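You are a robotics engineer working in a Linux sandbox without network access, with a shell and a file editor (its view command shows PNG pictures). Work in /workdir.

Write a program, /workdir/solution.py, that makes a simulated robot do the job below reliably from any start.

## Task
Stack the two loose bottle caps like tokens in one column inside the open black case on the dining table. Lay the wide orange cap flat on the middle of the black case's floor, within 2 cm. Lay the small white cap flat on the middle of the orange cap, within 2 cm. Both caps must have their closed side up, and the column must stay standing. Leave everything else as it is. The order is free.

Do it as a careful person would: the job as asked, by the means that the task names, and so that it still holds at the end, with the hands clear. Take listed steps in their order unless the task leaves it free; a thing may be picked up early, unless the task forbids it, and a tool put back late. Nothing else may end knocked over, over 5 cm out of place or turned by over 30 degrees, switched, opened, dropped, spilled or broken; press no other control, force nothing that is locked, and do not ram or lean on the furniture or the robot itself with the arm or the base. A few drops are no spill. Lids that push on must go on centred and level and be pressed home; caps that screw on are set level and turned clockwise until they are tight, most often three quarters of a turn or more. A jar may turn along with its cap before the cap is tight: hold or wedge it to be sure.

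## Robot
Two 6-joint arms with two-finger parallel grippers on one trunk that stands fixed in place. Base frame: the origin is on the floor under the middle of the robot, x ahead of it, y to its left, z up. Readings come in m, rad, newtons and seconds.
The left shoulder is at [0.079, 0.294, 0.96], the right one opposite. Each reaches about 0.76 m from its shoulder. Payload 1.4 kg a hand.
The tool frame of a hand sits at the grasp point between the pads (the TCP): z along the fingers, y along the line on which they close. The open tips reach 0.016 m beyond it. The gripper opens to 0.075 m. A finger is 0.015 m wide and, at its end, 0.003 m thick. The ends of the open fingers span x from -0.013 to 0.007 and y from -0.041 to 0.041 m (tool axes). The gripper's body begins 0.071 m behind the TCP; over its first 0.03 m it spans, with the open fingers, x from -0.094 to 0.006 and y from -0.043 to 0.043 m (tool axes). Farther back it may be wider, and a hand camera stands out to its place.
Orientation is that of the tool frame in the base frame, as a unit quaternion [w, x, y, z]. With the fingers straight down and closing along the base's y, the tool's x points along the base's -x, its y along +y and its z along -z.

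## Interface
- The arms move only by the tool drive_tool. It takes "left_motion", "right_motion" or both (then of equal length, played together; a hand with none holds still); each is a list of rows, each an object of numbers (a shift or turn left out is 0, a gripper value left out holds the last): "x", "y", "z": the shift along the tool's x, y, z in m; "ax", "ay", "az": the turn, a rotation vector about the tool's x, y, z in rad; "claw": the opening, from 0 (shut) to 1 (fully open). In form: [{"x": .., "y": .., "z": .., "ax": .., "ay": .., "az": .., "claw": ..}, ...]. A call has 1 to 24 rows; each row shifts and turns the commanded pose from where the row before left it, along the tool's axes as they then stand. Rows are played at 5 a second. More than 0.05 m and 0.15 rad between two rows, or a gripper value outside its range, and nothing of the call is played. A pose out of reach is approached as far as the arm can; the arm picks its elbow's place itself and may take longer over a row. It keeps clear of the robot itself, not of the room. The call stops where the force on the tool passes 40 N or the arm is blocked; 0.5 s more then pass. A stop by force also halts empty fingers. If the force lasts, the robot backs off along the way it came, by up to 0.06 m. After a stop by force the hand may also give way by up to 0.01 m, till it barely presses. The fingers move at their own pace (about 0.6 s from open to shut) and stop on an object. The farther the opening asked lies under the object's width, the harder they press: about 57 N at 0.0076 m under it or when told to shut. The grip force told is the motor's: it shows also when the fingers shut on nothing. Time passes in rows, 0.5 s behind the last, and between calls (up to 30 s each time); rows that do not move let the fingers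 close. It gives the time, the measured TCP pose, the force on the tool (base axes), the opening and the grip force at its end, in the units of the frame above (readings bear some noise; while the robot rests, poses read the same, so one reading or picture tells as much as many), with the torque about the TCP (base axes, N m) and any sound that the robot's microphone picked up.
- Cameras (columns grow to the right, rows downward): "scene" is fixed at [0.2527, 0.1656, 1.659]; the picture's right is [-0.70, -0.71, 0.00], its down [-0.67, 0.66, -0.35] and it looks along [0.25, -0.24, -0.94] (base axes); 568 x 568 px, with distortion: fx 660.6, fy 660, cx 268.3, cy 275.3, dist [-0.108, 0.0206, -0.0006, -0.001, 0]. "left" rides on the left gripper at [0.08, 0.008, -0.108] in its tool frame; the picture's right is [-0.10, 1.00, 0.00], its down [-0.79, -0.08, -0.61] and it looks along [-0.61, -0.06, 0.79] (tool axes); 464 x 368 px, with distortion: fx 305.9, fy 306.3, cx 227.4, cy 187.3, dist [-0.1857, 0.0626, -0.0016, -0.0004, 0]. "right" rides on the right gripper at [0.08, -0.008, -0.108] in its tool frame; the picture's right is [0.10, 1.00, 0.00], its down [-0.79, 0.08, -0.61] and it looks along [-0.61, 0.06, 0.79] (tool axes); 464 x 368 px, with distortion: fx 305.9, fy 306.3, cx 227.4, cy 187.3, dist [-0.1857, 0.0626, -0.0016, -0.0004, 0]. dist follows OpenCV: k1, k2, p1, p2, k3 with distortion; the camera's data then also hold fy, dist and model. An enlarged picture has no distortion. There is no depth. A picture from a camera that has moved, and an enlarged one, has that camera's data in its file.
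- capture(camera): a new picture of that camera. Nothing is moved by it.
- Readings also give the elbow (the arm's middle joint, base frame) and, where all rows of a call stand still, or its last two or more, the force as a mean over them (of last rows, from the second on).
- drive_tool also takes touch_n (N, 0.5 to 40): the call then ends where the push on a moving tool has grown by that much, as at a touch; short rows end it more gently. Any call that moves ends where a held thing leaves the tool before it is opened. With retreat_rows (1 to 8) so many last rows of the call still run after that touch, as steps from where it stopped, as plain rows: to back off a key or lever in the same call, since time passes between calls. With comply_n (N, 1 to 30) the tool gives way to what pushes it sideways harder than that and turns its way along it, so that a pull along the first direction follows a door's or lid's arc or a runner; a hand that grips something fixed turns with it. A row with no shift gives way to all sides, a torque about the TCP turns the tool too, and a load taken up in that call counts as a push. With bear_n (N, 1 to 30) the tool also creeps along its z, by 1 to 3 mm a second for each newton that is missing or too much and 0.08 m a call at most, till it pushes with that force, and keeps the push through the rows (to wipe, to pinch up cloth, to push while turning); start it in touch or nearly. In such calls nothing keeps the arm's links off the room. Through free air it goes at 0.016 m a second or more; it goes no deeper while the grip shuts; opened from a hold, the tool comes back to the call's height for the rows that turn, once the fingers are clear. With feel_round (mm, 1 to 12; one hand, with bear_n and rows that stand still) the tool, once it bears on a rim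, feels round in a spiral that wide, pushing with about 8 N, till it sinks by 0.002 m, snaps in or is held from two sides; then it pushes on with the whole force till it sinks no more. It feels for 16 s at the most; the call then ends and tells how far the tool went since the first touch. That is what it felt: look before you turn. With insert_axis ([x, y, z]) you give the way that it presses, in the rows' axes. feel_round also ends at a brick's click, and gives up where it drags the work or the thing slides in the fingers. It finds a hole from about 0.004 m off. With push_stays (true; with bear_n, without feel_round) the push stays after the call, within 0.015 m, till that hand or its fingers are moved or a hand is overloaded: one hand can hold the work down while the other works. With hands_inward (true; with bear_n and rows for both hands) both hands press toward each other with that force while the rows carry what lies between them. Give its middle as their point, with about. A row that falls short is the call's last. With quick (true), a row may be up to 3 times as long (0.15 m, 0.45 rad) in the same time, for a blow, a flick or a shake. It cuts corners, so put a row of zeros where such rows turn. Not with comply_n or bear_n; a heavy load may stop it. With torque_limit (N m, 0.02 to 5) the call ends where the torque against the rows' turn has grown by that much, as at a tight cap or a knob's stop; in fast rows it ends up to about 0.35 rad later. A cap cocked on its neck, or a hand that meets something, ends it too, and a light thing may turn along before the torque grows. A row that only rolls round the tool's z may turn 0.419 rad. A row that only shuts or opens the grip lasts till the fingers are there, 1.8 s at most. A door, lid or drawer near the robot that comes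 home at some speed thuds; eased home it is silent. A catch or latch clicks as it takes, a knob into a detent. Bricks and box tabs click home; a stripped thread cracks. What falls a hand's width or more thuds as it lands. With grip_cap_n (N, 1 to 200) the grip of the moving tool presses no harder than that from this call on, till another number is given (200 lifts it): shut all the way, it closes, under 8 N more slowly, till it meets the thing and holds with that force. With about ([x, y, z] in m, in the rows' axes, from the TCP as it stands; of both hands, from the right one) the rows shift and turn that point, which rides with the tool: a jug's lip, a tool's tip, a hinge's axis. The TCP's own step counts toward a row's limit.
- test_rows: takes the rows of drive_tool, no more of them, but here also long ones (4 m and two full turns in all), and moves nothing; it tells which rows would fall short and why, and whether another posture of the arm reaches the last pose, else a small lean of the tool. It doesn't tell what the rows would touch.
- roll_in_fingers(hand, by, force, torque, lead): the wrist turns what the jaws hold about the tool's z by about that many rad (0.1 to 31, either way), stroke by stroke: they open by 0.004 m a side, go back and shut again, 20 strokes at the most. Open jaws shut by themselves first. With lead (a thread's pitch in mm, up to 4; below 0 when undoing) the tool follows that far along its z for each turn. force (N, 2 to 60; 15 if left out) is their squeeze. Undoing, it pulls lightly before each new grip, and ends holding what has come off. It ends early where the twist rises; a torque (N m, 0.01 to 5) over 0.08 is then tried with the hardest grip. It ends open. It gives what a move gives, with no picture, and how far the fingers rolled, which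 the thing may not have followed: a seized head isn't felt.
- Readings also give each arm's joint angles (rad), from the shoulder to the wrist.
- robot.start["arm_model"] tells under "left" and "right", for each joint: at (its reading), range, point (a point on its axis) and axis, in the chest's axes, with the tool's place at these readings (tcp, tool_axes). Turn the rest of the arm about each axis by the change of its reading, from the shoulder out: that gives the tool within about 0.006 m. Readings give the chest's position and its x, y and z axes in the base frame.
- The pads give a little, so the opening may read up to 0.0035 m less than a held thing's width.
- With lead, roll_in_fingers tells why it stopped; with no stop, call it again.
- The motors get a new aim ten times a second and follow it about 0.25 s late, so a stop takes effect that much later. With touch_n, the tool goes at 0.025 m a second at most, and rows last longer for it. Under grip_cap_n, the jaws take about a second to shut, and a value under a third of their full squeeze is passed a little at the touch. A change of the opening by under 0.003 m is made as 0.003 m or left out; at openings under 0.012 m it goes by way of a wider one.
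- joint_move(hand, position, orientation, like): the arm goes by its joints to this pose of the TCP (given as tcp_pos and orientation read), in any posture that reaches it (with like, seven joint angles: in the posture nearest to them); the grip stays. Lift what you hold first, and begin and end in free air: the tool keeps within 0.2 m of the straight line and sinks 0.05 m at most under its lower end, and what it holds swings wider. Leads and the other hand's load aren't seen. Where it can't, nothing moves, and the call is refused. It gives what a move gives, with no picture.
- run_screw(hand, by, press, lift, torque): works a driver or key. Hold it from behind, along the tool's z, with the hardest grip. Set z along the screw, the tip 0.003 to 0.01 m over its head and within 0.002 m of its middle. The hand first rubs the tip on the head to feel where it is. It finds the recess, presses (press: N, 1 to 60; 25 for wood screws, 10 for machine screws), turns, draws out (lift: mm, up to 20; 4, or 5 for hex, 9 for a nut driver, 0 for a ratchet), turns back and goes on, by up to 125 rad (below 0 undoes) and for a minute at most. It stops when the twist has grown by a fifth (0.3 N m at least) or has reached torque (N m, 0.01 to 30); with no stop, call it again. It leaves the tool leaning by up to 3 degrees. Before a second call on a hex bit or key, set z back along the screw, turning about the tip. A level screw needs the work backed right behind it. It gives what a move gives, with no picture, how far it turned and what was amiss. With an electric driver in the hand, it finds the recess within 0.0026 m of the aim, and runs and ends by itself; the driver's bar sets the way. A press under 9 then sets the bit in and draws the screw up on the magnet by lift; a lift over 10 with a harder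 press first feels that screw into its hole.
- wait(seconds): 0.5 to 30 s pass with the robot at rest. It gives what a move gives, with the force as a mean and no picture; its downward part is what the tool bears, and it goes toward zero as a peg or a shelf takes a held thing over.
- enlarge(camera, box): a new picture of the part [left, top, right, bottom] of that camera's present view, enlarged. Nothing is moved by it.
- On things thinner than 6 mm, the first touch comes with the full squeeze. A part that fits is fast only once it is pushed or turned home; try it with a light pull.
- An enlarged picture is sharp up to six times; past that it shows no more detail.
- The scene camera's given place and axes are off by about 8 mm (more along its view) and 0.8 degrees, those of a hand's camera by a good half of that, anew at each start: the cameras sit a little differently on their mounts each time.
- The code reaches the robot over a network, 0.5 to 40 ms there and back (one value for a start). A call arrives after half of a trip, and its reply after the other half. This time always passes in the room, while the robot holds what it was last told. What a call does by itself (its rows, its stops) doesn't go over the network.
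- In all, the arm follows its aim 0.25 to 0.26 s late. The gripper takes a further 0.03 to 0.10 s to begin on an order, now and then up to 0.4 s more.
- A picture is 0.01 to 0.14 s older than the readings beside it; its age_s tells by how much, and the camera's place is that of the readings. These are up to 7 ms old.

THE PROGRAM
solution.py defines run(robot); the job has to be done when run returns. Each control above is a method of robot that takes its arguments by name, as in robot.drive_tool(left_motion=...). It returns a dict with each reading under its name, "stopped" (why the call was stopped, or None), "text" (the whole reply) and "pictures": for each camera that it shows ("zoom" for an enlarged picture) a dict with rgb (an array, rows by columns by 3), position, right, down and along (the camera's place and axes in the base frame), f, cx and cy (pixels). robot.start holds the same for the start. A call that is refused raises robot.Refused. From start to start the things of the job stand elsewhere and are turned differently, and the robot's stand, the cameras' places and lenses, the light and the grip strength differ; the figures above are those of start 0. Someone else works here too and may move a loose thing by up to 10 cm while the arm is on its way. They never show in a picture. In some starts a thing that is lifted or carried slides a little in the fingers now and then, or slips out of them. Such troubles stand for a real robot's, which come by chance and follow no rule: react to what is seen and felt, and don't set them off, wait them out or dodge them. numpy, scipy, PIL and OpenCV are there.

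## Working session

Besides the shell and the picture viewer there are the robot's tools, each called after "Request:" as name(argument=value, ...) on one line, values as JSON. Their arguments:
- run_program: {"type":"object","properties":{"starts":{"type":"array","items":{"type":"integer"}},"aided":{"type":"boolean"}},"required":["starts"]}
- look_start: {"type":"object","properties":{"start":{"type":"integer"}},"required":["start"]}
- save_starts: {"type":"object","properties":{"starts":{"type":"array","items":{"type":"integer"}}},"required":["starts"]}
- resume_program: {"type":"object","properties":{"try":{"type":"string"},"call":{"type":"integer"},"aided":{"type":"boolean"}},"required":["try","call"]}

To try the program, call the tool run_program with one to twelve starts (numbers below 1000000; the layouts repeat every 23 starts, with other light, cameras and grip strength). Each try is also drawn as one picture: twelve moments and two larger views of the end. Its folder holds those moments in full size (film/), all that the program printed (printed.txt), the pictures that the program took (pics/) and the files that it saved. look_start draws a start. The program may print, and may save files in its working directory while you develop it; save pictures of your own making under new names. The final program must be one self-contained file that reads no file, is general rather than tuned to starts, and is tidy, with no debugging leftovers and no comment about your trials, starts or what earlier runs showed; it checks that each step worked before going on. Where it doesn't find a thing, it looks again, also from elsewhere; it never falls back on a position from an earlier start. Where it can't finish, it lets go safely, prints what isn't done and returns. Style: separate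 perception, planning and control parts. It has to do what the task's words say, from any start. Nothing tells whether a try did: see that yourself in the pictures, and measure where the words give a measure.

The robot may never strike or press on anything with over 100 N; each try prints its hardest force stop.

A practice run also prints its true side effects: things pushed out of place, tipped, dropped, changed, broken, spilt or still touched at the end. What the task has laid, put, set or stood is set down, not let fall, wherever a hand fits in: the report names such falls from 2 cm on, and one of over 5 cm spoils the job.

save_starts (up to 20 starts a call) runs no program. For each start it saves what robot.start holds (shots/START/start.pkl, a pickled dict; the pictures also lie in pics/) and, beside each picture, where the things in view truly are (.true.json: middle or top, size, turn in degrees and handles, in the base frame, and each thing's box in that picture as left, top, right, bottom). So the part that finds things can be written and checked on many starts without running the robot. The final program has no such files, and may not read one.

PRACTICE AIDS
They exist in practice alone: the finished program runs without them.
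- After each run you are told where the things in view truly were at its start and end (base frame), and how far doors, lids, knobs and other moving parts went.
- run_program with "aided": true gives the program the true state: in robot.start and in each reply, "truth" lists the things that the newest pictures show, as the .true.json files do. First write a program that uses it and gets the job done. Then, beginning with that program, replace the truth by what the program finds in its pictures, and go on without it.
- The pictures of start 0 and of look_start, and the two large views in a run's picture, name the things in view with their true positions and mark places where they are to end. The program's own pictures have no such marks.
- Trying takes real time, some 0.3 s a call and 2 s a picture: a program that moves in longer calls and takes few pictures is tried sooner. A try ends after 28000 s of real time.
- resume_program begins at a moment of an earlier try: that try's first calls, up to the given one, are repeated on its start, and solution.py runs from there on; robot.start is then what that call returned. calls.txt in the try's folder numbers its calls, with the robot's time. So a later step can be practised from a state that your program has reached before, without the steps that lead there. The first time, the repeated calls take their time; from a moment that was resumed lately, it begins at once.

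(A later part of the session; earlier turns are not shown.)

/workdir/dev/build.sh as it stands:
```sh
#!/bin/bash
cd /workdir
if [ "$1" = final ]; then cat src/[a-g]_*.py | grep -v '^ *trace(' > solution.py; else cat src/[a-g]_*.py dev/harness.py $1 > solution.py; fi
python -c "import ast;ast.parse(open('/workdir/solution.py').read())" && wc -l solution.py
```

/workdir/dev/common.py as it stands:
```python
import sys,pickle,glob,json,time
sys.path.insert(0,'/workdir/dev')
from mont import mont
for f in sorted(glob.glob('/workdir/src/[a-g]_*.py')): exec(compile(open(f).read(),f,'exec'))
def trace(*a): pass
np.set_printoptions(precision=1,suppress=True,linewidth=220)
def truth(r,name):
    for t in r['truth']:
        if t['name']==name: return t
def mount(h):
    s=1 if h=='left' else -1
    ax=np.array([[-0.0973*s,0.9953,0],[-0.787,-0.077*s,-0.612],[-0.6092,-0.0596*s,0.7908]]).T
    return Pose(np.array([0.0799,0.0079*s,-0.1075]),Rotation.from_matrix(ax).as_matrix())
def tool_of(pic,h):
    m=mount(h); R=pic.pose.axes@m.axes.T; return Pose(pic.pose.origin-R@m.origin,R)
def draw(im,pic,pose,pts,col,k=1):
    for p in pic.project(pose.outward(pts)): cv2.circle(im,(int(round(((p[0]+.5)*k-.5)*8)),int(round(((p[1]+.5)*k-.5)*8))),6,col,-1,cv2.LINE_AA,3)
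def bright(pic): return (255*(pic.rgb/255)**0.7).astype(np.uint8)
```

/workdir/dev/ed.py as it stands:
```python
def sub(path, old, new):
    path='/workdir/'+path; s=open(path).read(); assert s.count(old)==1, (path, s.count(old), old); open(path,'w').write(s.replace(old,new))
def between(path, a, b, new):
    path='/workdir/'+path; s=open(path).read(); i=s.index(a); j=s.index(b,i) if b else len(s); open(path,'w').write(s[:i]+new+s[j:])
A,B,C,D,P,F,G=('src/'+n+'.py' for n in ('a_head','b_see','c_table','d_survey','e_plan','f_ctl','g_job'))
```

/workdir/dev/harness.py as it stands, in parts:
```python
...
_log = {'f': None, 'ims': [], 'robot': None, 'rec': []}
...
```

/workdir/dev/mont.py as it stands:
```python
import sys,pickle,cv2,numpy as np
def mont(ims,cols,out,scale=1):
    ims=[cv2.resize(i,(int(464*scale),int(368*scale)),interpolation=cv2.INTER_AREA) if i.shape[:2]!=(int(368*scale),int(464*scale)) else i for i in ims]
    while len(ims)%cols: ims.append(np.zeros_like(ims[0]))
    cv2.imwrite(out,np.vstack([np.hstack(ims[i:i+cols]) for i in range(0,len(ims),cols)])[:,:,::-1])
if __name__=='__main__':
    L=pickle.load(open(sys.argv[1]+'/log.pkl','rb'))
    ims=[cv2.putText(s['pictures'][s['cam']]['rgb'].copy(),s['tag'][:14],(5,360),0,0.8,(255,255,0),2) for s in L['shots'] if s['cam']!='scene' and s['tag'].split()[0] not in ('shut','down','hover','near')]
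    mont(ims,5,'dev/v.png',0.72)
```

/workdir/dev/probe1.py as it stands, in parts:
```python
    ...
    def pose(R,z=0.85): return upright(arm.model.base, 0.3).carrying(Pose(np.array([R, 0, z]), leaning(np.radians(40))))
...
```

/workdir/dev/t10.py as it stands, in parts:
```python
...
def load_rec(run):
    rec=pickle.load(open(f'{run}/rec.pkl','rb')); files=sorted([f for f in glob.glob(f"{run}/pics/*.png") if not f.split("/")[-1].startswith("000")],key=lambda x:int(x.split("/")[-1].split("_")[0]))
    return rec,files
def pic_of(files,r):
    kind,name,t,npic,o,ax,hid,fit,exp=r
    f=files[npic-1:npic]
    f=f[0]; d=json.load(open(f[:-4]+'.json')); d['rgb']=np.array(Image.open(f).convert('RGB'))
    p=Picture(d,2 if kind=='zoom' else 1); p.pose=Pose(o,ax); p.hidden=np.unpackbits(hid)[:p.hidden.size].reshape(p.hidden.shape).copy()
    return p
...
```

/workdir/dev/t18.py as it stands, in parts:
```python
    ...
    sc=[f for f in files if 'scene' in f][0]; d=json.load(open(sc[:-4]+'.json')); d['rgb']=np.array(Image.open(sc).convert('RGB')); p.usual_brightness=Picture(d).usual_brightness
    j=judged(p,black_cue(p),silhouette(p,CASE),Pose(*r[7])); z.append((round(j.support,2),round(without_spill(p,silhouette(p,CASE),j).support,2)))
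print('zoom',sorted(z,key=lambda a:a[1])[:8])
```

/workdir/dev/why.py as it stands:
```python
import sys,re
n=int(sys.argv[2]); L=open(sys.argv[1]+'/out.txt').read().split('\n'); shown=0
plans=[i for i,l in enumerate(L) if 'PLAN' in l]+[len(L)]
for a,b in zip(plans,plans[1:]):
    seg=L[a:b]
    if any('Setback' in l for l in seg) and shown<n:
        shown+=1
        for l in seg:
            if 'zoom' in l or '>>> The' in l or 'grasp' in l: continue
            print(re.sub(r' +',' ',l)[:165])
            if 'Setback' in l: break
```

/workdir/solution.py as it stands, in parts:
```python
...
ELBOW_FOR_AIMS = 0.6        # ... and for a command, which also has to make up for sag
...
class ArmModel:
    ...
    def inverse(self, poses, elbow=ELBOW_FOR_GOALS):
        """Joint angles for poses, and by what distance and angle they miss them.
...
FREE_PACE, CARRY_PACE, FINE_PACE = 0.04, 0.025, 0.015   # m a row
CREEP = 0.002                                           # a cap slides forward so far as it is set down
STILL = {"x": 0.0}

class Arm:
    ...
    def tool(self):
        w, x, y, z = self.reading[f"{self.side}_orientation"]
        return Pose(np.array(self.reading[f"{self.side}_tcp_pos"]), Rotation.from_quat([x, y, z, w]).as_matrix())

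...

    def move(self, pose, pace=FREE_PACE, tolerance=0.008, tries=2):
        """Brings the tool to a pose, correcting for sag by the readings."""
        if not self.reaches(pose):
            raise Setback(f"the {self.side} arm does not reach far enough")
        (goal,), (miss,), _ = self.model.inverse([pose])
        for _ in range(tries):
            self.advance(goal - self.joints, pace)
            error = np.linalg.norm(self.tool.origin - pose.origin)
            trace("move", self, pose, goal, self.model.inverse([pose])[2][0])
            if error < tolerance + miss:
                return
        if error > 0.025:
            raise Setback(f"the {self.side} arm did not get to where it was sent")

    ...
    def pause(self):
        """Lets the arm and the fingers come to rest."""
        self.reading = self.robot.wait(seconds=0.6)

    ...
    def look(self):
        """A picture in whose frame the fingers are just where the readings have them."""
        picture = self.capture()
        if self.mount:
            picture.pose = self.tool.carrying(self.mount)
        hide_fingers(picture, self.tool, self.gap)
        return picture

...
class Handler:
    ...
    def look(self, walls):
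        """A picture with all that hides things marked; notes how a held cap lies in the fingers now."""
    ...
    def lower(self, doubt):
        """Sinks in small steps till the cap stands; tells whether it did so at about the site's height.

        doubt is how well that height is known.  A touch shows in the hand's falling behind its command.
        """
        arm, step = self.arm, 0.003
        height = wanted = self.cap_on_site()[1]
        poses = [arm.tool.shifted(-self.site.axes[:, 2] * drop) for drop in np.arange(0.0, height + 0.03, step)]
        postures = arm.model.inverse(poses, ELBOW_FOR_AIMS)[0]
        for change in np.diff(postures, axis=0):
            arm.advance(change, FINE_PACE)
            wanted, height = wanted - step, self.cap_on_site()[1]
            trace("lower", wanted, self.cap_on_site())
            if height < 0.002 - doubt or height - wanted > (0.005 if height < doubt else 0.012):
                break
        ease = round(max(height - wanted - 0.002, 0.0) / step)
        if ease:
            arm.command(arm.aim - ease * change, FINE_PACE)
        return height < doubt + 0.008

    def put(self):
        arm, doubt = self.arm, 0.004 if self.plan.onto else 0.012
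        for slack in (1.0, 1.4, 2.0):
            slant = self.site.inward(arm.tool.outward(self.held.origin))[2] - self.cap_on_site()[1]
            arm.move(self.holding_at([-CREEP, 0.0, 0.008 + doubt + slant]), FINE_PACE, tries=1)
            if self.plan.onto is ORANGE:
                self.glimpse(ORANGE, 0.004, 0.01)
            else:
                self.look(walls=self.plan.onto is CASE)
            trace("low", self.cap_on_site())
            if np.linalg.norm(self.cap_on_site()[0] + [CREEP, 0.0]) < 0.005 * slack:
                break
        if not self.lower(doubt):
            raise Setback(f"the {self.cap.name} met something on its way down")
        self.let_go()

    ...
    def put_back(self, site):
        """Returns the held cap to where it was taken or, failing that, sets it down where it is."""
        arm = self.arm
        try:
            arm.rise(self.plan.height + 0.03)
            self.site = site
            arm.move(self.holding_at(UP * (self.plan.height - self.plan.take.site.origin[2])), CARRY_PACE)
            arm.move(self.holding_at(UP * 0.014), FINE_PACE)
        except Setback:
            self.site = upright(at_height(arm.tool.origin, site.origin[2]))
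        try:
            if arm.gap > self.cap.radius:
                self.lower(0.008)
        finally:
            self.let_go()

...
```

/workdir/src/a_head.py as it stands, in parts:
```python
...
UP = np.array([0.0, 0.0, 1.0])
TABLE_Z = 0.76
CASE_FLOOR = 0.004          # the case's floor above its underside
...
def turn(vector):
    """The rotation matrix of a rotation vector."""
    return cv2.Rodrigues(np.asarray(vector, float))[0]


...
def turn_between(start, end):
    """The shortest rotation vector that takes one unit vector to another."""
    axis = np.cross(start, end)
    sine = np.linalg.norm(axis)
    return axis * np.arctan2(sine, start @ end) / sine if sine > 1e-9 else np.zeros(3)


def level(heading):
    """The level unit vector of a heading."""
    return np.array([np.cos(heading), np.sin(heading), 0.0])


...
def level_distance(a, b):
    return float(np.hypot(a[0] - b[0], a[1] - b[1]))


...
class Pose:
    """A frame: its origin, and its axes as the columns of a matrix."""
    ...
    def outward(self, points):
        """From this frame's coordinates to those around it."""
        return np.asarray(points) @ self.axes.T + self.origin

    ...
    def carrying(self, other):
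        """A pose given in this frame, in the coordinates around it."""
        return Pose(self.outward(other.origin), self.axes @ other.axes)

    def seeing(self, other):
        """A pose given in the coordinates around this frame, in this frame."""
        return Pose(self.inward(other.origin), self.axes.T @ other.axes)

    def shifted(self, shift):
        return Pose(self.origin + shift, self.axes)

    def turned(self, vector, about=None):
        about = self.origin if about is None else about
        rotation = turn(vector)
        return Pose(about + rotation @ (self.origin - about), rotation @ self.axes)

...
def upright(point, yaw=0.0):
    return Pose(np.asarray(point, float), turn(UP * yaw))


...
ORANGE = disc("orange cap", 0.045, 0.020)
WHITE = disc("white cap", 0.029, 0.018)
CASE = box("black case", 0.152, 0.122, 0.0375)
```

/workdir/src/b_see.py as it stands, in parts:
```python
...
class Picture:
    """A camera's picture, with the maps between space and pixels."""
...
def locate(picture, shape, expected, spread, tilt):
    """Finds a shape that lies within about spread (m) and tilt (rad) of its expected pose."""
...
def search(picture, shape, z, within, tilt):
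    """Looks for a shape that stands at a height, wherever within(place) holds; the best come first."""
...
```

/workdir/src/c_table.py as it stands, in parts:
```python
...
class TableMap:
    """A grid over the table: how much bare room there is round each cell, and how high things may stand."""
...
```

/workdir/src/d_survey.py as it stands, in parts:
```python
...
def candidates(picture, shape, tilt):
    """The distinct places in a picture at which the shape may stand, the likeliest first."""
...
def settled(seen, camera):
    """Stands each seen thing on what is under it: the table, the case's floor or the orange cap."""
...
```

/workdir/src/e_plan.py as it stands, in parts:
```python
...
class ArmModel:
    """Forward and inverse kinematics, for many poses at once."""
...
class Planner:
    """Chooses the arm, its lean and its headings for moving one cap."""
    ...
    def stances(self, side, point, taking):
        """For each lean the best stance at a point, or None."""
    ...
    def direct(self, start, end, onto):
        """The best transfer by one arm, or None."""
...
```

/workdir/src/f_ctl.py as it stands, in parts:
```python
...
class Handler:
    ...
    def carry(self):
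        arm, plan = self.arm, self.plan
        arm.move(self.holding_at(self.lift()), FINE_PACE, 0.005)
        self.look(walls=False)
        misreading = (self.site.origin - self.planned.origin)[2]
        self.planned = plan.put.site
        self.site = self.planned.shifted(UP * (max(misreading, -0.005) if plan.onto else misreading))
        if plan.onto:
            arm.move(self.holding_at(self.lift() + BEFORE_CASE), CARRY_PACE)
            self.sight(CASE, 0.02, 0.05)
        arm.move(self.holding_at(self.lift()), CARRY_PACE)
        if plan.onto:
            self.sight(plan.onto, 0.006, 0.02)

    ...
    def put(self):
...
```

View /tmp/v.png

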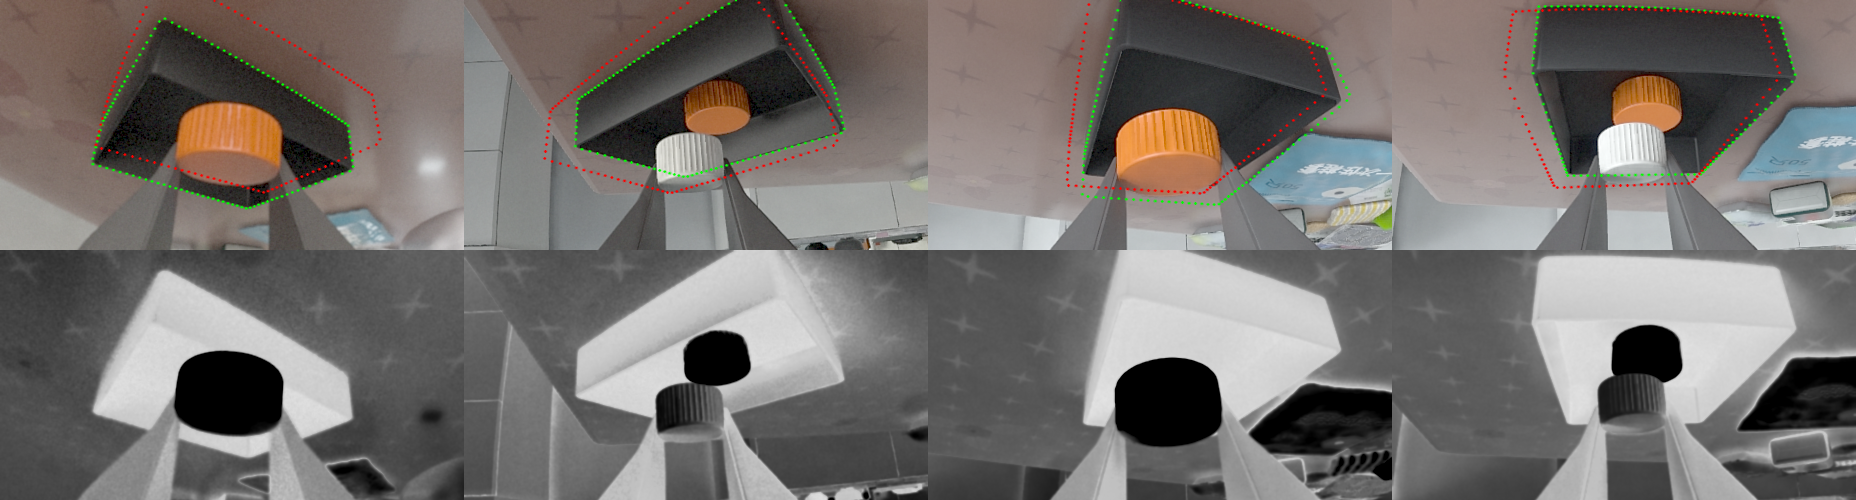

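```bash
cd /workdir && cp /tmp/b_see.bak src/b_see.py && sed -i 's/black_cue(p)/black_cue(p.logs)/' dev/t18.py && cat > /tmp/c.py <<'E'
__name__='x'
exec(open('/workdir/dev/t10.py').read())
import re
rows=[]
for run in sorted(glob.glob('runs/012_*')+glob.glob('runs/016_*')+glob.glob('runs/015_*')):
    rec=pickle.load(open(run+'/rec.pkl','rb')); L=open(run+'/out.txt').read().split('\n')
    plans=[(float(l[1:7]),l) for l in L if ' PLAN ' in l]+[(1e9,'')]
    for (t0,l),(t1,_) in zip(plans,plans[1:]):
        m=re.search(r'take (\S+) .* put (\S+) ',l); h0,h1=np.radians(float(m[1])),np.radians(float(m[2]))
        F=[r for r in rec if r[0]=='find' and t0<r[2]<t1]
        k=[i for i,r in enumerate(F) if r[1]=='black case']
        if not k or k[0]==0 or len(F)==k[0]+1: continue
        a0,a,b0,b=F[0],F[k[0]-1],F[k[0]],F[k[0]+1]
        if any('Setback' in x for x in L if x.startswith('>>>')) and run[5:8]=='012': pass
        ta=turn(-UP*h0)@turn_between(UP,a[7][1][:,2]); tb=turn(-UP*h1)@turn_between(UP,b0[7][1][:,2])
        sa=turn(-UP*h0)@(a[7][0]-a0[8][0]); sb=turn(-UP*h1)@(b0[7][0]-b0[8][0])
        rows.append(np.r_[np.degrees(ta[:2]),np.degrees(tb[:2]),sa[:2]*1e3,sb[:2]*1e3])
R=np.array(rows); print(len(R)); rms=lambda x:np.sqrt((x**2).mean(0))
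print('tilt at put rms',rms(R[:,2:4]),'less pick',rms(R[:,2:4]-R[:,:2]),'max',np.abs(R[:,2:4]).max(0),np.abs(R[:,2:4]-R[:,:2]).max(0))
print('shift at put rms',rms(R[:,6:8]),'less pick',rms(R[:,6:8]-R[:,4:6]),'max',np.abs(R[:,6:8]).max(0),np.abs(R[:,6:8]-R[:,4:6]).max(0))
E
python /tmp/c.py
```

```text
67
tilt at put rms [1.7 2.6] less pick [1.2 1.1] max [4.5 5. ] [4.5 3.2]
shift at put rms [13.9 12.7] less pick [7.8 6.5] max [32.7 37.1] [23.2 25.7]
```

```bash
cd /workdir && python - <<'E'
exec(open('dev/ed.py').read())
sub(F,'''        misreading = (self.site.origin - self.planned.origin)[2]
        self.planned = plan.put.site
        self.site = self.planned.shifted(UP * (max(misreading, -0.005) if plan.onto else misreading))
''','''        misreading = self.planned.seeing(self.site)     # its height and tilt hold roughly for the next site too
        height = max(misreading.origin[2], -0.005) if plan.onto else misreading.origin[2]
        self.planned = plan.put.site
        self.site = self.planned.carrying(Pose(UP * height, misreading.axes))
''')
E
cat > /tmp/b.py <<'E'
__name__='x'
exec(open('/workdir/dev/t10.py').read())
import re
cv2.setNumThreads(1)
out=[]
for run in sorted(glob.glob('runs/012_*')+glob.glob('runs/016_*')+glob.glob('runs/015_*')+glob.glob('runs/011_*')):
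    rec,files=load_rec(run); L=open(run+'/out.txt').read().split('\n')
    plans=[(float(l[1:7]),l) for l in L if ' PLAN ' in l]+[(1e9,'')]
    for (t0,l),(t1,_) in zip(plans,plans[1:]):
        m=re.search(r'take (\S+) .* put (\S+) ',l); h0,h1=np.radians(float(m[1])),np.radians(float(m[2]))
        F=[r for r in rec if r[0]=='find' and t0<r[2]<t1]
        k=[i for i,r in enumerate(F) if r[1]=='black case']
        if not k or k[0]==0: continue
        a,b=F[k[0]-1],F[k[0]]; p=pic_of(files,b)
        e=Pose(*b[8]).turned(turn(UP*(h1-h0))@turn_between(UP,a[7][1][:,2])); f=locate(p,CASE,e,0.02,0.05)
        out.append((round(float(f.support),2),round(1e3*np.linalg.norm(f.pose.origin-b[7][0])),run[5:],b[2]))
print(len(out),sorted(out)[:8],[o for o in out if o[1]>3])
E
python /tmp/b.py
```

```text
106 [(0.75, 13, '016_start5003', 40.9), (0.81, 1, '011_start104', 204.5), (0.82, 1, '011_start103', 35.0), (0.83, 1, '011_start108', 78.2), (0.84, 0, '012_start113', 37.8), (0.85, 0, '012_start104', 36.1), (0.86, 0, '012_start114', 89.9), (0.86, 0, '015_start113', 39.4)] [(0.75, 13, '016_start5003', 40.9)]
```

```bash
cd /workdir && grep -E 'PLACES|stale' runs/017_start5019/out.txt | cut -c1-200; cat > /tmp/d.py <<'E'
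__name__='x'
exec(open('/workdir/dev/t10.py').read())
run='runs/017_start5019'; st=pickle.load(open('shots/5/start.pkl','rb'))
models={s:ArmModel(st['arm_model'][s],np.array(st['chest position'])) for s in ('left','right')}
f=sorted(glob.glob(run+'/pics/*scene.png'))[3]; d=json.load(open(f[:-4]+'.json')); d['rgb']=np.array(Image.open(f).convert('RGB')); pic=Picture(d)
places=settled({sh:candidates(pic,sh,1e-4)[0].pose for sh in (CASE,ORANGE,WHITE)},pic.pose.origin); table=TableMap(pic)
print({k.name:v.origin*1e3 for k,v in places.items()})
for r in np.arange(0.62,0.71,0.01):
    for side in ('left',):
        p=models[side].base+level(-0.4)*r+UP*TABLE_Z; pl=dict(places); pl[WHITE]=upright(p)
        P=Planner(models,table,pl,WHITE,[]); s=P.stances(side,p,True)
        print(round(r,2),[round(x.cost,1) if x else None for x in s][-5:])
E
python /tmp/d.py | sed 's/np.float64//g'
```

```text
>>> The stale: black case [-79.  -9.   0.]
[   8.3] PLACES {'black case': [592.0, -144.0, 760.0], 'orange cap': [571.0, 7.0, 760.0], 'white cap': [644.0, 79.0, 760.0]}
[  71.1] PLACES {'black case': [671.0, -134.0, 760.0], 'orange cap': [574.0, 9.0, 760.0], 'white cap': [644.0, 79.0, 760.0]}
>>> The stale: white cap [ 47. -59.   0.]
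[ 123.7] PLACES {'black case': [671.0, -134.0, 760.0], 'orange cap': [669.0, -137.0, 764.0], 'white cap': [690.0, 20.0, 760.0]}
[ 123.7] PLACES {'black case': [671.0, -134.0, 760.0], 'orange cap': [669.0, -137.0, 764.0], 'white cap': [644.0, 79.0, 760.0]}
[ 194.6] PLACES {'black case': [671.0, -134.0, 760.0], 'orange cap': [669.0, -137.0, 764.0], 'white cap': [522.0, 9.0, 760.0]}
[ 245.8] PLACES {'black case': [671.0, -134.0, 760.0], 'orange cap': [670.0, -136.0, 764.0], 'white cap': [666.0, -139.0, 784.0]}
{'black case': array([ 670.9, -133.9,  760. ]), 'orange cap': array([ 668.4, -135.9,  764. ]), 'white cap': array([643.2,  79.8, 760. ])}
0.62 [(8.1), (7.6), (5.6), (4.6), (3.4)]
0.63 [(12.2), (9.1), (8.2), (7.0), (5.9)]
0.64 [None, (7.1), (6.6), (4.1), (2.6)]
0.65 [None, None, (4.7), (3.6), (3.0)]
0.66 [None, None, None, (3.4), (3.1)]
0.67 [None, None, None, None, (3.8)]
0.68 [None, None, None, None, None]
0.69 [None, None, None, None, None]
0.7 [None, None, None, None, None]
```

```bash
cd /workdir && cat > dev/inject2.py <<'E'


# ---- development only: caps set down gently in wrong places, as after a slip ----
_transfer, _next_move, _S = Planner.transfer, next_move, {}
def next_move(places):
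    if 'rng' not in _S or _S['robot'] is not _log['robot']:
        st = _log['robot'].start
        _S.update(robot=_log['robot'], rng=np.random.default_rng(int(abs(st['left_tcp_pos'][0] * 1e4 + st['right_tcp_pos'][1] * 1e6))), used=set())
        _S['first'] = _S['rng'].random() < 0.3
    if _S['first'] and WHITE not in _S['used']: return WHITE, CASE, False
    return _next_move(places)
def _wrong(self, onto, aside=False):
    rng, cap = _S['rng'], self.cap
    if cap in _S['used'] or aside or (_S['first'] and cap is ORANGE): return _transfer(self, onto, aside)
    _S['used'].add(cap); case = self.places[CASE]; half = CASE.footprint[0] - 0.005 - cap.radius; options = []
    for _ in range(400):
        p = np.r_[rng.uniform(-half, half), CASE_FLOOR]; end = case.outward(p)
        if cap is ORANGE and np.hypot(*p[:2]) < 0.025: continue
        if cap is WHITE and onto is ORANGE and not 0.041 < level_distance(end, self.places[ORANGE].origin) < 0.06: continue
        if cap is WHITE and onto is CASE and np.hypot(*p[:2]) > 0.04: continue
        plan = self.direct(self.places[cap].origin, end, CASE); options.append(0)
        if plan and plan.put.cost < 9: print('The wrong place:', cap.name, (p * 1000).round()); return plan
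        if len(options) > 8: break
    return _transfer(self, onto, aside)
Planner.transfer = _wrong
E
dev/build.sh dev/inject2.py
```

```text
1419 solution.py
```

Request:
run_program(starts=[5037,5040,5041,5043,5047,5049,5052,5055])

```text
start 5037: the program ran to its end; ended at 233 s after 162 calls; force stops 0; side effects: none; picture: runs/018_start5037/film.png
truly, at the start (base frame, m): detergent bottle cap middle [0.439, 0.043, 0.77], turned -45.0 degrees; black case top [0.639, -0.076, 0.764], turned -163.0 degrees; lotion bottle cap middle [0.51, 0.114, 0.769], turned -45.0 degrees; aa battery middle [0.39, 0.135, 0.767], turned -45.0 degrees; plastic carrier bag middle [0.524, 0.387, 0.806]; storage case middle [0.639, -0.076, 0.779], turned -163.0 degrees; overshoe pouch middle [0.731, 0.201, 0.769], turned -105.0 degrees
truly, at the end (base frame, m): detergent bottle cap middle [0.643, -0.073, 0.774], turned -85.0 degrees; black case top [0.639, -0.076, 0.764], turned -163.0 degrees; lotion bottle cap middle [0.641, -0.075, 0.793], turned -90.0 degrees; plastic carrier bag middle [0.524, 0.387, 0.806]; aa battery middle [0.39, 0.135, 0.767], turned -45.0 degrees
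The wrong place: white cap [ 12. -12.   4.]
The right hand moves the white cap to the black case.
The right hand moves the white cap to the bare table.
The right hand moves the orange cap to the black case.
The right hand moves the white cap to the orange cap.
The orange cap lies 5 mm from the middle of the black case.
The white cap lies 3 mm from the middle of the orange cap.

start 5040: the program ran to its end; ended at 231 s after 150 calls; force stops 0; side effects: none; picture: runs/018_start5040/film.png
truly, at the start (base frame, m): detergent bottle cap middle [0.375, 0.049, 0.77], turned -45.0 degrees; black case top [0.573, -0.061, 0.764], turned 157.0 degrees; lotion bottle cap middle [0.445, 0.12, 0.769], turned -45.0 degrees; aa battery middle [0.325, 0.141, 0.767], turned -45.0 degrees; plastic carrier bag middle [0.524, 0.387, 0.806]; storage case middle [0.573, -0.061, 0.779], turned 157.0 degrees; overshoe pouch middle [0.731, 0.201, 0.769], turned -105.0 degrees
truly, at the end (base frame, m): detergent bottle cap middle [0.571, -0.058, 0.774], turned -43.0 degrees; black case top [0.573, -0.061, 0.764], turned 157.0 degrees; lotion bottle cap middle [0.574, -0.056, 0.793], turned -68.0 degrees; plastic carrier bag middle [0.524, 0.387, 0.806]; aa battery middle [0.325, 0.141, 0.767], turned -45.0 degrees
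The wrong place: orange cap [-45.   5.   4.]
The right hand moves the orange cap to the black case.
The right hand moves the orange cap to the black case.
The wrong place: white cap [ 16. -40.   4.]
The right hand moves the white cap to the black case.
The right hand moves the white cap to the orange cap.
The orange cap lies 3 mm from the middle of the black case.
The white cap lies 3 mm from the middle of the orange cap.

start 5041: the program ran to its end; ended at 214 s after 137 calls; force stops 0; side effects: none; picture: runs/018_start5041/film.png
truly, at the start (base frame, m): detergent bottle cap middle [0.291, 0.133, 0.77], turned -45.0 degrees; black case top [0.52, -0.073, 0.764], turned 132.0 degrees; lotion bottle cap middle [0.362, 0.204, 0.769], turned -45.0 degrees; aa battery middle [0.242, 0.225, 0.767], turned -45.0 degrees; plastic carrier bag middle [0.524, 0.387, 0.806]; storage case middle [0.52, -0.073, 0.779], turned 132.0 degrees; overshoe pouch middle [0.73, 0.202, 0.769], turned -105.0 degrees
truly, at the end (base frame, m): detergent bottle cap middle [0.519, -0.072, 0.774], turned -98.0 degrees; black case top [0.52, -0.073, 0.764], turned 132.0 degrees; lotion bottle cap middle [0.516, -0.073, 0.793], turned -50.0 degrees; plastic carrier bag middle [0.524, 0.387, 0.805]; aa battery middle [0.242, 0.225, 0.767], turned -45.0 degrees
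The wrong place: white cap [28.  4.  4.]
The left hand moves the white cap to the black case.
The left hand moves the white cap to the bare table.
The right hand moves the orange cap to the black case.
The left hand moves the white cap to the orange cap.
The orange cap lies 1 mm from the middle of the black case.
The white cap lies 4 mm from the middle of the orange cap.

start 5043: the program ran to its end; ended at 225 s after 142 calls; force stops 0; side effects: none; picture: runs/018_start5043/film.png
truly, at the start (base frame, m): detergent bottle cap middle [0.439, 0.043, 0.77], turned -45.0 degrees; black case top [0.544, -0.131, 0.764], turned 67.0 degrees; lotion bottle cap middle [0.51, 0.114, 0.769], turned -45.0 degrees; aa battery middle [0.39, 0.135, 0.767], turned -45.0 degrees; storage case middle [0.544, -0.131, 0.779], turned 67.0 degrees; plastic carrier bag middle [0.524, 0.387, 0.806]
truly, at the end (base frame, m): detergent bottle cap middle [0.545, -0.13, 0.774], turned -56.0 degrees; black case top [0.544, -0.131, 0.764], turned 67.0 degrees; lotion bottle cap middle [0.541, -0.133, 0.793], turned -68.0 degrees; plastic carrier bag middle [0.524, 0.387, 0.806]; aa battery middle [0.39, 0.135, 0.767], turned -45.0 degrees
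The wrong place: orange cap [29. -3.  4.]
The right hand moves the orange cap to the black case.
The right hand moves the orange cap to the black case.
The wrong place: white cap [-33. -25.   4.]
The right hand moves the white cap to the black case.
Setback: the black case is not where it was.
The right hand moves the white cap to the orange cap.
The orange cap lies 1 mm from the middle of the black case.
The white cap lies 4 mm from the middle of the orange cap.

start 5047: the program ran to its end; ended at 225 s after 146 calls; force stops 0; side effects: none; picture: runs/018_start5047/film.png
truly, at the start (base frame, m): detergent bottle cap middle [0.302, 0.122, 0.77], turned -45.0 degrees; black case top [0.586, -0.013, 0.764], turned -57.0 degrees; lotion bottle cap middle [0.373, 0.193, 0.769], turned -45.0 degrees; aa battery middle [0.253, 0.214, 0.767], turned -45.0 degrees; storage case middle [0.586, -0.013, 0.779], turned -57.0 degrees; plastic carrier bag middle [0.524, 0.387, 0.806]
truly, at the end (base frame, m): detergent bottle cap middle [0.585, -0.003, 0.774], turned -82.0 degrees; black case top [0.583, -0.01, 0.764], turned -58.0 degrees; lotion bottle cap middle [0.583, -0.002, 0.793], turned -76.0 degrees; plastic carrier bag middle [0.524, 0.387, 0.806]; aa battery middle [0.253, 0.214, 0.767], turned -45.0 degrees
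The wrong place: orange cap [34. 21.  4.]
The right hand moves the orange cap to the black case.
The right hand moves the orange cap to the black case.
The wrong place: white cap [ 40. -40.   4.]
The right hand moves the white cap to the black case.
The right hand moves the white cap to the orange cap.
The orange cap lies 7 mm from the middle of the black case.
The white cap lies 2 mm from the middle of the orange cap.

start 5049: the program ran to its end; ended at 211 s after 138 calls; force stops 0; side effects: none; picture: runs/018_start5049/film.png
truly, at the start (base frame, m): detergent bottle cap middle [0.347, 0.218, 0.77], turned -45.0 degrees; black case top [0.612, 0.11, 0.764], turned 153.0 degrees; lotion bottle cap middle [0.418, 0.289, 0.769], turned -45.0 degrees; aa battery middle [0.298, 0.31, 0.767], turned -45.0 degrees; storage case middle [0.612, 0.11, 0.779], turned 153.0 degrees; plastic carrier bag middle [0.595, 0.457, 0.806]
truly, at the end (base frame, m): detergent bottle cap middle [0.611, 0.114, 0.774], turned -20.0 degrees; black case top [0.612, 0.11, 0.764], turned 153.0 degrees; lotion bottle cap middle [0.607, 0.116, 0.793], turned -64.0 degrees; aa battery middle [0.298, 0.31, 0.767], turned -45.0 degrees; plastic carrier bag middle [0.595, 0.457, 0.806]
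The wrong place: white cap [ 5. -2.  4.]
The left hand moves the white cap to the black case.
The left hand moves the white cap to the bare table.
The left hand moves the orange cap to the black case.
The left hand moves the white cap to the orange cap.
The orange cap lies 4 mm from the middle of the black case.
The white cap lies 5 mm from the middle of the orange cap.

start 5052: the program ran to its end; ended at 159 s after 106 calls; force stops 0; side effects: none; picture: runs/018_start5052/film.png
truly, at the start (base frame, m): detergent bottle cap middle [0.334, 0.161, 0.77], turned -45.0 degrees; black case top [0.612, 0.019, 0.764], turned -118.0 degrees; lotion bottle cap middle [0.404, 0.232, 0.769], turned -45.0 degrees; aa battery middle [0.284, 0.253, 0.767], turned -45.0 degrees; plastic carrier bag middle [0.524, 0.458, 0.806]; storage case middle [0.612, 0.019, 0.779], turned -118.0 degrees
truly, at the end (base frame, m): detergent bottle cap middle [0.603, 0.02, 0.774], turned -55.0 degrees; black case top [0.61, 0.019, 0.764], turned -117.0 degrees; lotion bottle cap middle [0.602, 0.018, 0.793], turned -69.0 degrees; plastic carrier bag middle [0.524, 0.457, 0.805]; aa battery middle [0.284, 0.253, 0.767], turned -45.0 degrees
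The wrong place: orange cap [19. 33.  4.]
The left hand moves the orange cap to the black case.
The left hand moves the orange cap to the black case.
The left hand moves the white cap to the orange cap.
The orange cap lies 9 mm from the middle of the black case.
The white cap lies 3 mm from the middle of the orange cap.

start 5055: the program ran to its end; ended at 227 s after 150 calls; force stops 0; side effects: none; picture: runs/018_start5055/film.png
truly, at the start (base frame, m): detergent bottle cap middle [0.275, 0.149, 0.77], turned -45.0 degrees; black case top [0.504, -0.053, 0.764], turned 90.0 degrees; lotion bottle cap middle [0.346, 0.22, 0.769], turned -45.0 degrees; aa battery middle [0.226, 0.241, 0.767], turned -45.0 degrees; plastic carrier bag middle [0.489, 0.422, 0.806]; storage case middle [0.504, -0.053, 0.779], turned 90.0 degrees; overshoe pouch middle [0.695, 0.237, 0.769], turned -105.0 degrees; striped dish sponge middle [0.737, 0.436, 0.779]; dust mask sachet middle [0.759, 0.381, 0.763], turned -63.0 degrees; shower cap sachet middle [0.732, 0.46, 0.77], turned -71.0 degrees
truly, at the end (base frame, m): detergent bottle cap middle [0.505, -0.053, 0.774], turned -89.0 degrees; black case top [0.505, -0.049, 0.764], turned 89.0 degrees; lotion bottle cap middle [0.505, -0.051, 0.793], turned -70.0 degrees; plastic carrier bag middle [0.489, 0.422, 0.805]; aa battery middle [0.226, 0.241, 0.767], turned -45.0 degrees
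The wrong place: orange cap [44. -7.  4.]
The right hand moves the orange cap to the black case.
The right hand moves the orange cap to the black case.
The wrong place: white cap [-51.   6.   4.]
The left hand moves the white cap to the black case.
The left hand moves the white cap to the orange cap.
The orange cap lies 4 mm from the middle of the black case.
The white cap lies 3 mm from the middle of the orange cap.
```

```bash
cd /workdir && python dev/why.py runs/018_start5043 1 | grep -v lower | cut -c1-150; grep -h 'find black' runs/018*/out.txt | awk '{for(i=1;i<=NF;i++) if($i=="sup") print $(i+1), $(i+3)}' | sort | head -8
```

```text
[ 113.2] PLAN white cap black case right lean 31 take 44 (2.3, gap 0.059) put -59 (4.7) h 0.820 cost 7.0 [ 543.7 -164.5 764. ]
[ 121.9] move right [464.9 85.9 885. ] err [4.6 2.6 0.5] elbow 0.81 twist 0.0 gap 58.3 F [-5.2, -5.5, -0.7]
[ 121.9] find white cap sup 1.00 vis 1.00 d [ 7.5 -3.4 -0.1] [0.1 0.6 0. ] at [508.6 117.1 759.9] tilt 0.7
[ 124.3] move right [497.7 105.9 823.6] err [0.4 0.7 2. ] elbow 0.72 twist 0.0 gap 58.3 F [-5.6, -4.3, 0.8]
[ 124.3] find white cap sup 1.00 vis 1.00 d [ 2.6 -1.3 0.7] [0.4 0.4 0. ] at [511.2 115.8 760.6] tilt 1.1
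[ 126.8] move right [507.3 111.5 782.2] err [ 0.1 -2.9 -1.2] elbow 0.72 twist 1.1 gap 58.3 F [-6.8, -4.7, 1.4]
[ 126.8] find white cap sup 0.92 vis 1.00 d [0.4 0. 0.6] [ 0.1 0. -0. ] at [511.6 115.8 761.2] tilt 1.2
[ 132.9] move right [509.4 111.7 840.8] err [-4.8 -2.1 -6.9] elbow 0.72 twist 2.1 gap 28.4 F [1.4, 1.0, -1.2]
[ 134.7] move right [509.4 111.7 840.8] err [ 4.2 1.8 10.8] elbow 0.72 twist 2.1 gap 28.4 F [-1.9, -1.7, -0.5]
[ 134.7] held white cap sup 0.95 vis 0.60 d [0. 0. 0.] [0. 0. 0.] at [517.8 117.8 832.3] tilt 3.1
[ 139.5] move right [ 514.7 -118.4 841.2] err [-6.8 -0.9 -2. ] elbow 1.07 twist 0.0 gap 28.4 F [-2.7, -0.7, 0.0]
[ 139.5] held white cap sup 1.00 vis 0.61 d [-0. 0.1 -0.3] [0.1 2.1 0. ] at [ 510.5 -123.2 819.2] tilt 3.0
[ 139.5] find black case sup 0.96 vis 0.64 d [ -5. -17. -2.5] [ 0.5 0.9 -1. ] at [ 547.8 -135.3 759.2] tilt 0.3
[ 142.2] move right [ 553.9 -171.4 838.7] err [-0.8 1.2 4.8] elbow 0.94 twist 0.0 gap 28.4 F [-7.4, -2.9, -0.3]
[ 142.2] held white cap sup 0.91 vis 0.61 d [0. 0. 0.] [0. 0. 0.] at [ 555.9 -175. 823.7] tilt 0.5
[ 145.1] move right [ 553.2 -170.2 850. ] err [ 3.4 -1.2 0.5] elbow 0.92 twist 0.0 gap 28.4 F [3.7, 1.6, -0.5]
[ 149.7] move right [508.9 111.2 840.9] err [ 3.3 0.2 -0.7] elbow 0.73 twist 0.0 gap 28.4 F [-2.7, -2.4, 1.1]
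[ 152.2] move right [508.1 111.6 794.9] err [-2.9 0.4 0.9] elbow 0.84 twist 0.0 gap 28.4 F [0.9, -0.5, 2.4]
[ 164.1] move right [506.1 114.5 829.4] err [-1.4 -1.4 -8.8] elbow 0.79 twist 0.0 gap 42.4 F [1.2, -1.0, -1.2]
>>> Setback: the black case is not where it was.
0.81 0.75
0.85 0.86
0.87 0.84
0.88 0.47
0.88 0.82
0.90 0.82
0.91 0.47
0.91 0.65
```

```bash
cd /workdir && python - <<'E'
exec(open('dev/ed.py').read())
sub(F,'''CREEP = 0.002                                           # a cap slides forward so far as it is set down
''','''CREEP = 0.003                                           # a cap pressed on the case's floor slides forward so far
''')
sub(F,'''        poses = [arm.tool.shifted(-self.site.axes[:, 2] * drop) for drop in np.arange(0.0, height + 0.03, step)]
        postures = arm.model.inverse(poses, ELBOW_FOR_AIMS)[0]
''','''        drops = np.arange(0.0, max(height, 0.0) + 0.03, step)
        postures = arm.model.inverse([arm.tool.shifted(-self.site.axes[:, 2] * drop) for drop in drops],
                                     ELBOW_FOR_AIMS)[0]
''')
sub(F,'''        arm, doubt = self.arm, 0.004 if self.plan.onto else 0.012
''','''        arm, onto = self.arm, self.plan.onto
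        doubt, creep = 0.004 if onto else 0.012, CREEP if onto is CASE else 0.0
''')
sub(F,'[-CREEP, 0.0, 0.008 + doubt + slant]','[-creep, 0.0, 0.008 + doubt + slant]')
sub(F,'''            if self.plan.onto is ORANGE:
                self.glimpse''','''            if onto is ORANGE:
                self.glimpse''')
sub(F,'self.look(walls=self.plan.onto is CASE)','self.look(walls=onto is CASE)')
sub(F,'[CREEP, 0.0]) <','[creep, 0.0]) <')
sub(F,'''        except Setback:
            arm.pause()''','''        except (Setback, arm.robot.Refused):
            arm.pause()''')
sub(F,'''    def move(self, pose, pace=FREE_PACE, tolerance=0.008, tries=2):''','''    def move(self, pose, pace=FREE_PACE, tolerance=0.008, tries=2):''')
E
dev/build.sh final; python -m pyflakes solution.py 2>&1 | head; awk 'length>120{print FILENAME": "FNR": "length}' solution.py; grep -n 'trace\b' solution.py; python - <<'E'
import ast,re,collections
s=open('/workdir/solution.py').read(); t=ast.parse(s)
names=[n.name for n in ast.walk(t) if isinstance(n,(ast.FunctionDef,ast.ClassDef))]+[x.id for n in t.body if isinstance(n,ast.Assign) for tg in n.targets for x in ast.walk(tg) if isinstance(x,ast.Name)]
for n in set(names):
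    if len(re.findall(r'\b'+n+r'\b',s))<2: print('unused',n)
for f in ast.walk(t):
    if isinstance(f,ast.FunctionDef):
        st={x.id for x in ast.walk(f) if isinstance(x,ast.Name) and isinstance(x.ctx,ast.Store)}|{a.arg for a in f.args.args}
        ld={x.id for x in ast.walk(f) if isinstance(x,ast.Name) and isinstance(x.ctx,ast.Load)}
        if st-ld-{'_','self'}: print(f.name,st-ld)
E
```

```text
1323 solution.py
python3.13: No module named pyflakes
unused turn_between
```

```bash
cd /workdir && python - <<'E'
exec(open('dev/ed.py').read())
between(A,'def turn_between','def level(','')
open('dev/common.py','a').write('''def turn_between(start, end):
    axis = np.cross(start, end); sine = np.linalg.norm(axis)
    return axis * np.arctan2(sine, start @ end) / sine if sine > 1e-9 else np.zeros(3)
''')
E
dev/build.sh final; sed -n '/^class Handler/,$p' solution.py
```

```text
1316 solution.py
class Handler:
    """Carries out one transfer, steering by the hand's camera."""

    def __init__(self, arm, transfer, places):
        self.arm, self.plan, self.cap, self.places = arm, transfer, transfer.cap, places
        self.planned = transfer.take.site   # where the hand works, as the survey has it
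        self.site = self.planned            # ... and as the hand's camera sees it
        self.held = None                    # the cap in the tool's frame

    # ---- Looking ----

    def expected(self, shape):
        return self.site.carrying(self.planned.seeing(self.places[shape]))

    def look(self, walls):
        """A picture with all that hides things marked; notes how a held cap lies in the fingers now."""
        picture, tool = self.arm.look(), self.arm.tool
        if walls:
            hide_near_walls(picture, self.expected(CASE))
        if self.held:
            self.check_hold()
            fit = locate_held(picture, self.cap, tool.carrying(self.held))
            self.held = tool.seeing(fit.pose)
            picture.hide(fit.pose.outward(self.cap.corners), 3)
        return picture

    def glimpse(self, shape, spread, tilt, in_view=0.45):
        """Corrects the site by a thing that lies there; tells whether enough of that was seen."""
        picture = self.look(walls=shape is not CASE and in_case(self.places[CASE], self.planned.origin))
        expected = self.expected(shape)
        if share_in_view(picture, shape, expected) < in_view:
            return False
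        fit = locate(picture, shape, expected, spread, tilt)
        if fit.support < (0.7 if shape is CASE else 0.55) or fit.visible < in_view:
            return False
        self.site = fit.pose.carrying(self.places[shape].seeing(self.planned))
        return True

    def sight(self, shape, spread, tilt):
        """As glimpse, for a thing that has to be seen before the hand may go on."""
        if not self.glimpse(shape, spread, tilt, in_view=0.2):
            raise Setback(f"the {shape.name} is not where it was")

    # ---- Taking ----

    def take(self):
        arm, cap, grasp = self.arm, self.cap, pinching(self.plan.lean)
        arm.move(self.site.carrying(looking_out(self.plan.lean)), tolerance=0.015)
        if arm.mount is None:
            arm.calibrate()
        if abs(arm.gap - self.plan.take.gap) > 0.003:
            arm.set_gap(self.plan.take.gap)
        self.sight(cap, 0.02, 0.04)
        arm.move(self.site.carrying(grasp.shifted(HOVER)), CARRY_PACE)
        self.sight(cap, 0.008, 0.03)
        if not arm.reaches(self.site.carrying(grasp), min(MOST_LEAN - self.plan.lean, np.radians(12))):
            raise Setback(f"the {cap.name} is too far for the {arm.side} arm")
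        spare = arm.gap / 2 - cap.radius
        for _ in range(3):
            if abs(self.site.inward(arm.tool.origin)[1]) < spare - 0.005:
                break
            arm.move(self.site.carrying(grasp.shifted(HOVER)), FINE_PACE, 0.002)
            self.glimpse(cap, 0.004, 0.01)
        for slack in (1.0, 1.0, 1.3, 1.6, 2.0):
            arm.move(self.site.carrying(grasp), FINE_PACE, tries=1)
            self.glimpse(cap, 0.004, 0.01)
            error = self.site.inward(arm.tool.outward(PINCH)) - UP * PINCH_HEIGHT
            if np.all(np.abs(error) < slack * np.array([0.003, 0.004, 0.0025])):
                break
        else:
            raise Setback(f"the fingers did not get round the {cap.name}")
        arm.set_gap(0.0)
        self.check_hold()
        seen = arm.tool.seeing(self.site)
        self.held = Pose(seen.origin * [1, 0, 1], leaning(np.arctan2(seen.axes[0, 2], seen.axes[2, 2]) + np.pi).T)

    def check_hold(self):
        if not -0.007 < self.arm.gap - 2 * self.cap.radius < 0.003:
            raise Setback(f"the {self.cap.name} is not in the fingers")

    # ---- Carrying ----

    def holding_at(self, shift):
        """The tool's pose that holds the cap flat, shifted from the site."""
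        return self.site.carrying(upright(shift)).carrying(self.held.seeing(upright(np.zeros(3))))

    def cap_on_site(self):
        """The held cap's middle and its lowest point's height, in the site's frame."""
        cap = self.site.seeing(self.arm.tool.carrying(self.held))
        return cap.origin[:2], cap.outward(self.cap.corners)[:, 2].min()

    def lift(self):
        """The shift from the site up to the height at which the cap is carried."""
        return UP * (self.plan.height - self.planned.origin[2])

    def carry(self):
        arm, plan = self.arm, self.plan
        arm.move(self.holding_at(self.lift()), FINE_PACE, 0.005)
        self.look(walls=False)
        misreading = self.planned.seeing(self.site)     # its height and tilt hold roughly for the next site too
        height = max(misreading.origin[2], -0.005) if plan.onto else misreading.origin[2]
        self.planned = plan.put.site
        self.site = self.planned.carrying(Pose(UP * height, misreading.axes))
        if plan.onto:
            arm.move(self.holding_at(self.lift() + BEFORE_CASE), CARRY_PACE)
            self.sight(CASE, 0.02, 0.05)
        arm.move(self.holding_at(self.lift()), CARRY_PACE)
        if plan.onto:
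            self.sight(plan.onto, 0.006, 0.02)

    # ---- Putting down ----

    def lower(self, doubt):
        """Sinks in small steps till the cap stands; tells whether it did so at about the site's height.

        doubt is how well that height is known.  A touch shows in the hand's falling behind its command.
        """
        arm, step = self.arm, 0.003
        height = wanted = self.cap_on_site()[1]
        drops = np.arange(0.0, max(height, 0.0) + 0.03, step)
        postures = arm.model.inverse([arm.tool.shifted(-self.site.axes[:, 2] * drop) for drop in drops],
                                     ELBOW_FOR_AIMS)[0]
        for change in np.diff(postures, axis=0):
            arm.advance(change, FINE_PACE)
            wanted, height = wanted - step, self.cap_on_site()[1]
            if height < 0.002 - doubt or height - wanted > (0.005 if height < doubt else 0.012):
                break
        ease = round(max(height - wanted - 0.002, 0.0) / step)
        if ease:
            arm.command(arm.aim - ease * change, FINE_PACE)
        return height < doubt + 0.008

    def put(self):
        arm, onto = self.arm, self.plan.onto
        doubt, creep = 0.004 if onto else 0.012, CREEP if onto is CASE else 0.0
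        for slack in (1.0, 1.4, 2.0):
            slant = self.site.inward(arm.tool.outward(self.held.origin))[2] - self.cap_on_site()[1]
            arm.move(self.holding_at([-creep, 0.0, 0.008 + doubt + slant]), FINE_PACE, tries=1)
            if onto is ORANGE:
                self.glimpse(ORANGE, 0.004, 0.01)
            else:
                self.look(walls=onto is CASE)
            if np.linalg.norm(self.cap_on_site()[0] + [creep, 0.0]) < 0.005 * slack:
                break
        if not self.lower(doubt):
            raise Setback(f"the {self.cap.name} met something on its way down")
        self.let_go()

    def let_go(self):
        self.held = None
        self.arm.set_gap(self.arm.gap + 0.014)
        self.arm.rise(self.arm.tool.origin[2] + 0.05, FINE_PACE)

    def put_back(self, site):
        """Returns the held cap to where it was taken or, failing that, sets it down where it is."""
        arm = self.arm
        try:
            arm.rise(self.plan.height + 0.03)
            self.site = site
            arm.move(self.holding_at(UP * (self.plan.height - self.plan.take.site.origin[2])), CARRY_PACE)
            arm.move(self.holding_at(UP * 0.014), FINE_PACE)
        except Setback:
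            self.site = upright(at_height(arm.tool.origin, site.origin[2]))
        try:
            if arm.gap > self.cap.radius:
                self.lower(0.008)
        finally:
            self.let_go()

    def run(self):
        """Takes, carries and puts down the cap; whatever happens, the hand ends up without it."""
        arm, source = self.arm, None
        try:
            self.take()
            source = self.site
            self.carry()
            self.put()
        except (Setback, arm.robot.Refused):
            arm.pause()
            if self.held and arm.gap > self.cap.radius:
                self.put_back(source)
            elif arm.gap < self.plan.take.gap - 0.003:
                arm.set_gap(self.plan.take.gap)
            raise


# =============================================================================
# The job
# =============================================================================

ROUNDS = 12


class Job:
    def __init__(self, robot):
        self.robot = robot
        self.arms = {side: Arm(robot, side) for side in ("left", "right")}
        self.table, self.places, self.failures = None, {}, []

    def look_from_above(self):
        picture = Picture(self.robot.capture(camera="scene")["pictures"]["scene"])
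        self.table = TableMap(picture)
        self.places = survey_from_above(self.robot, picture)
        return len(self.places) == 3

    def survey(self):
        """Finds the three things, if need be with the arms farther aside or by the hands' cameras."""
        for bearing in (0.7, 1.1):
            for arm in self.arms.values():
                arm.swing(bearing)
            if self.look_from_above():
                return
        for arm in self.arms.values():
            for bearing in (0.0, -0.5, -0.9):
                if len(self.places) < 3:
                    arm.swing(bearing, radius=0.32, z=0.96, lean=np.radians(15))
                    self.places = {**survey_by_hand(arm.look(), self.places), **self.places}
            arm.park()

    def advance(self, cap, onto, aside):
        """Makes the next transfer on a cap's way."""
        models = {side: arm.model for side, arm in self.arms.items()}
        plan = Planner(models, self.table, self.places, cap, self.failures).transfer(onto, aside)
        print(f"The {plan.side} hand moves the {cap.name} to the {plan.onto.name if plan.onto else 'bare table'}.")
        handler = Handler(self.arms[plan.side], plan, self.places)
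        try:
            handler.run()
        except Setback:
            self.failures.append((plan.side, handler.planned))
            raise

    def report(self):
        for cap, onto in ((ORANGE, CASE), (WHITE, ORANGE)):
            distance = offset(self.places, cap, onto)
            if distance < 0.02:
                print(f"The {cap.name} lies {1000 * distance:.0f} mm from the middle of the {onto.name}.")
            else:
                print(f"Not done: the {cap.name} is not on the middle of the {onto.name}.")


def run(robot):
    job = Job(robot)
    for rounds_left in reversed(range(ROUNDS)):
        try:
            job.survey()
            move = next_move(job.places)
            if move is None or not rounds_left:
                break
            job.advance(*move)
        except (Setback, robot.Refused) as setback:
            print(f"Setback: {setback}.")
    job.report()
```

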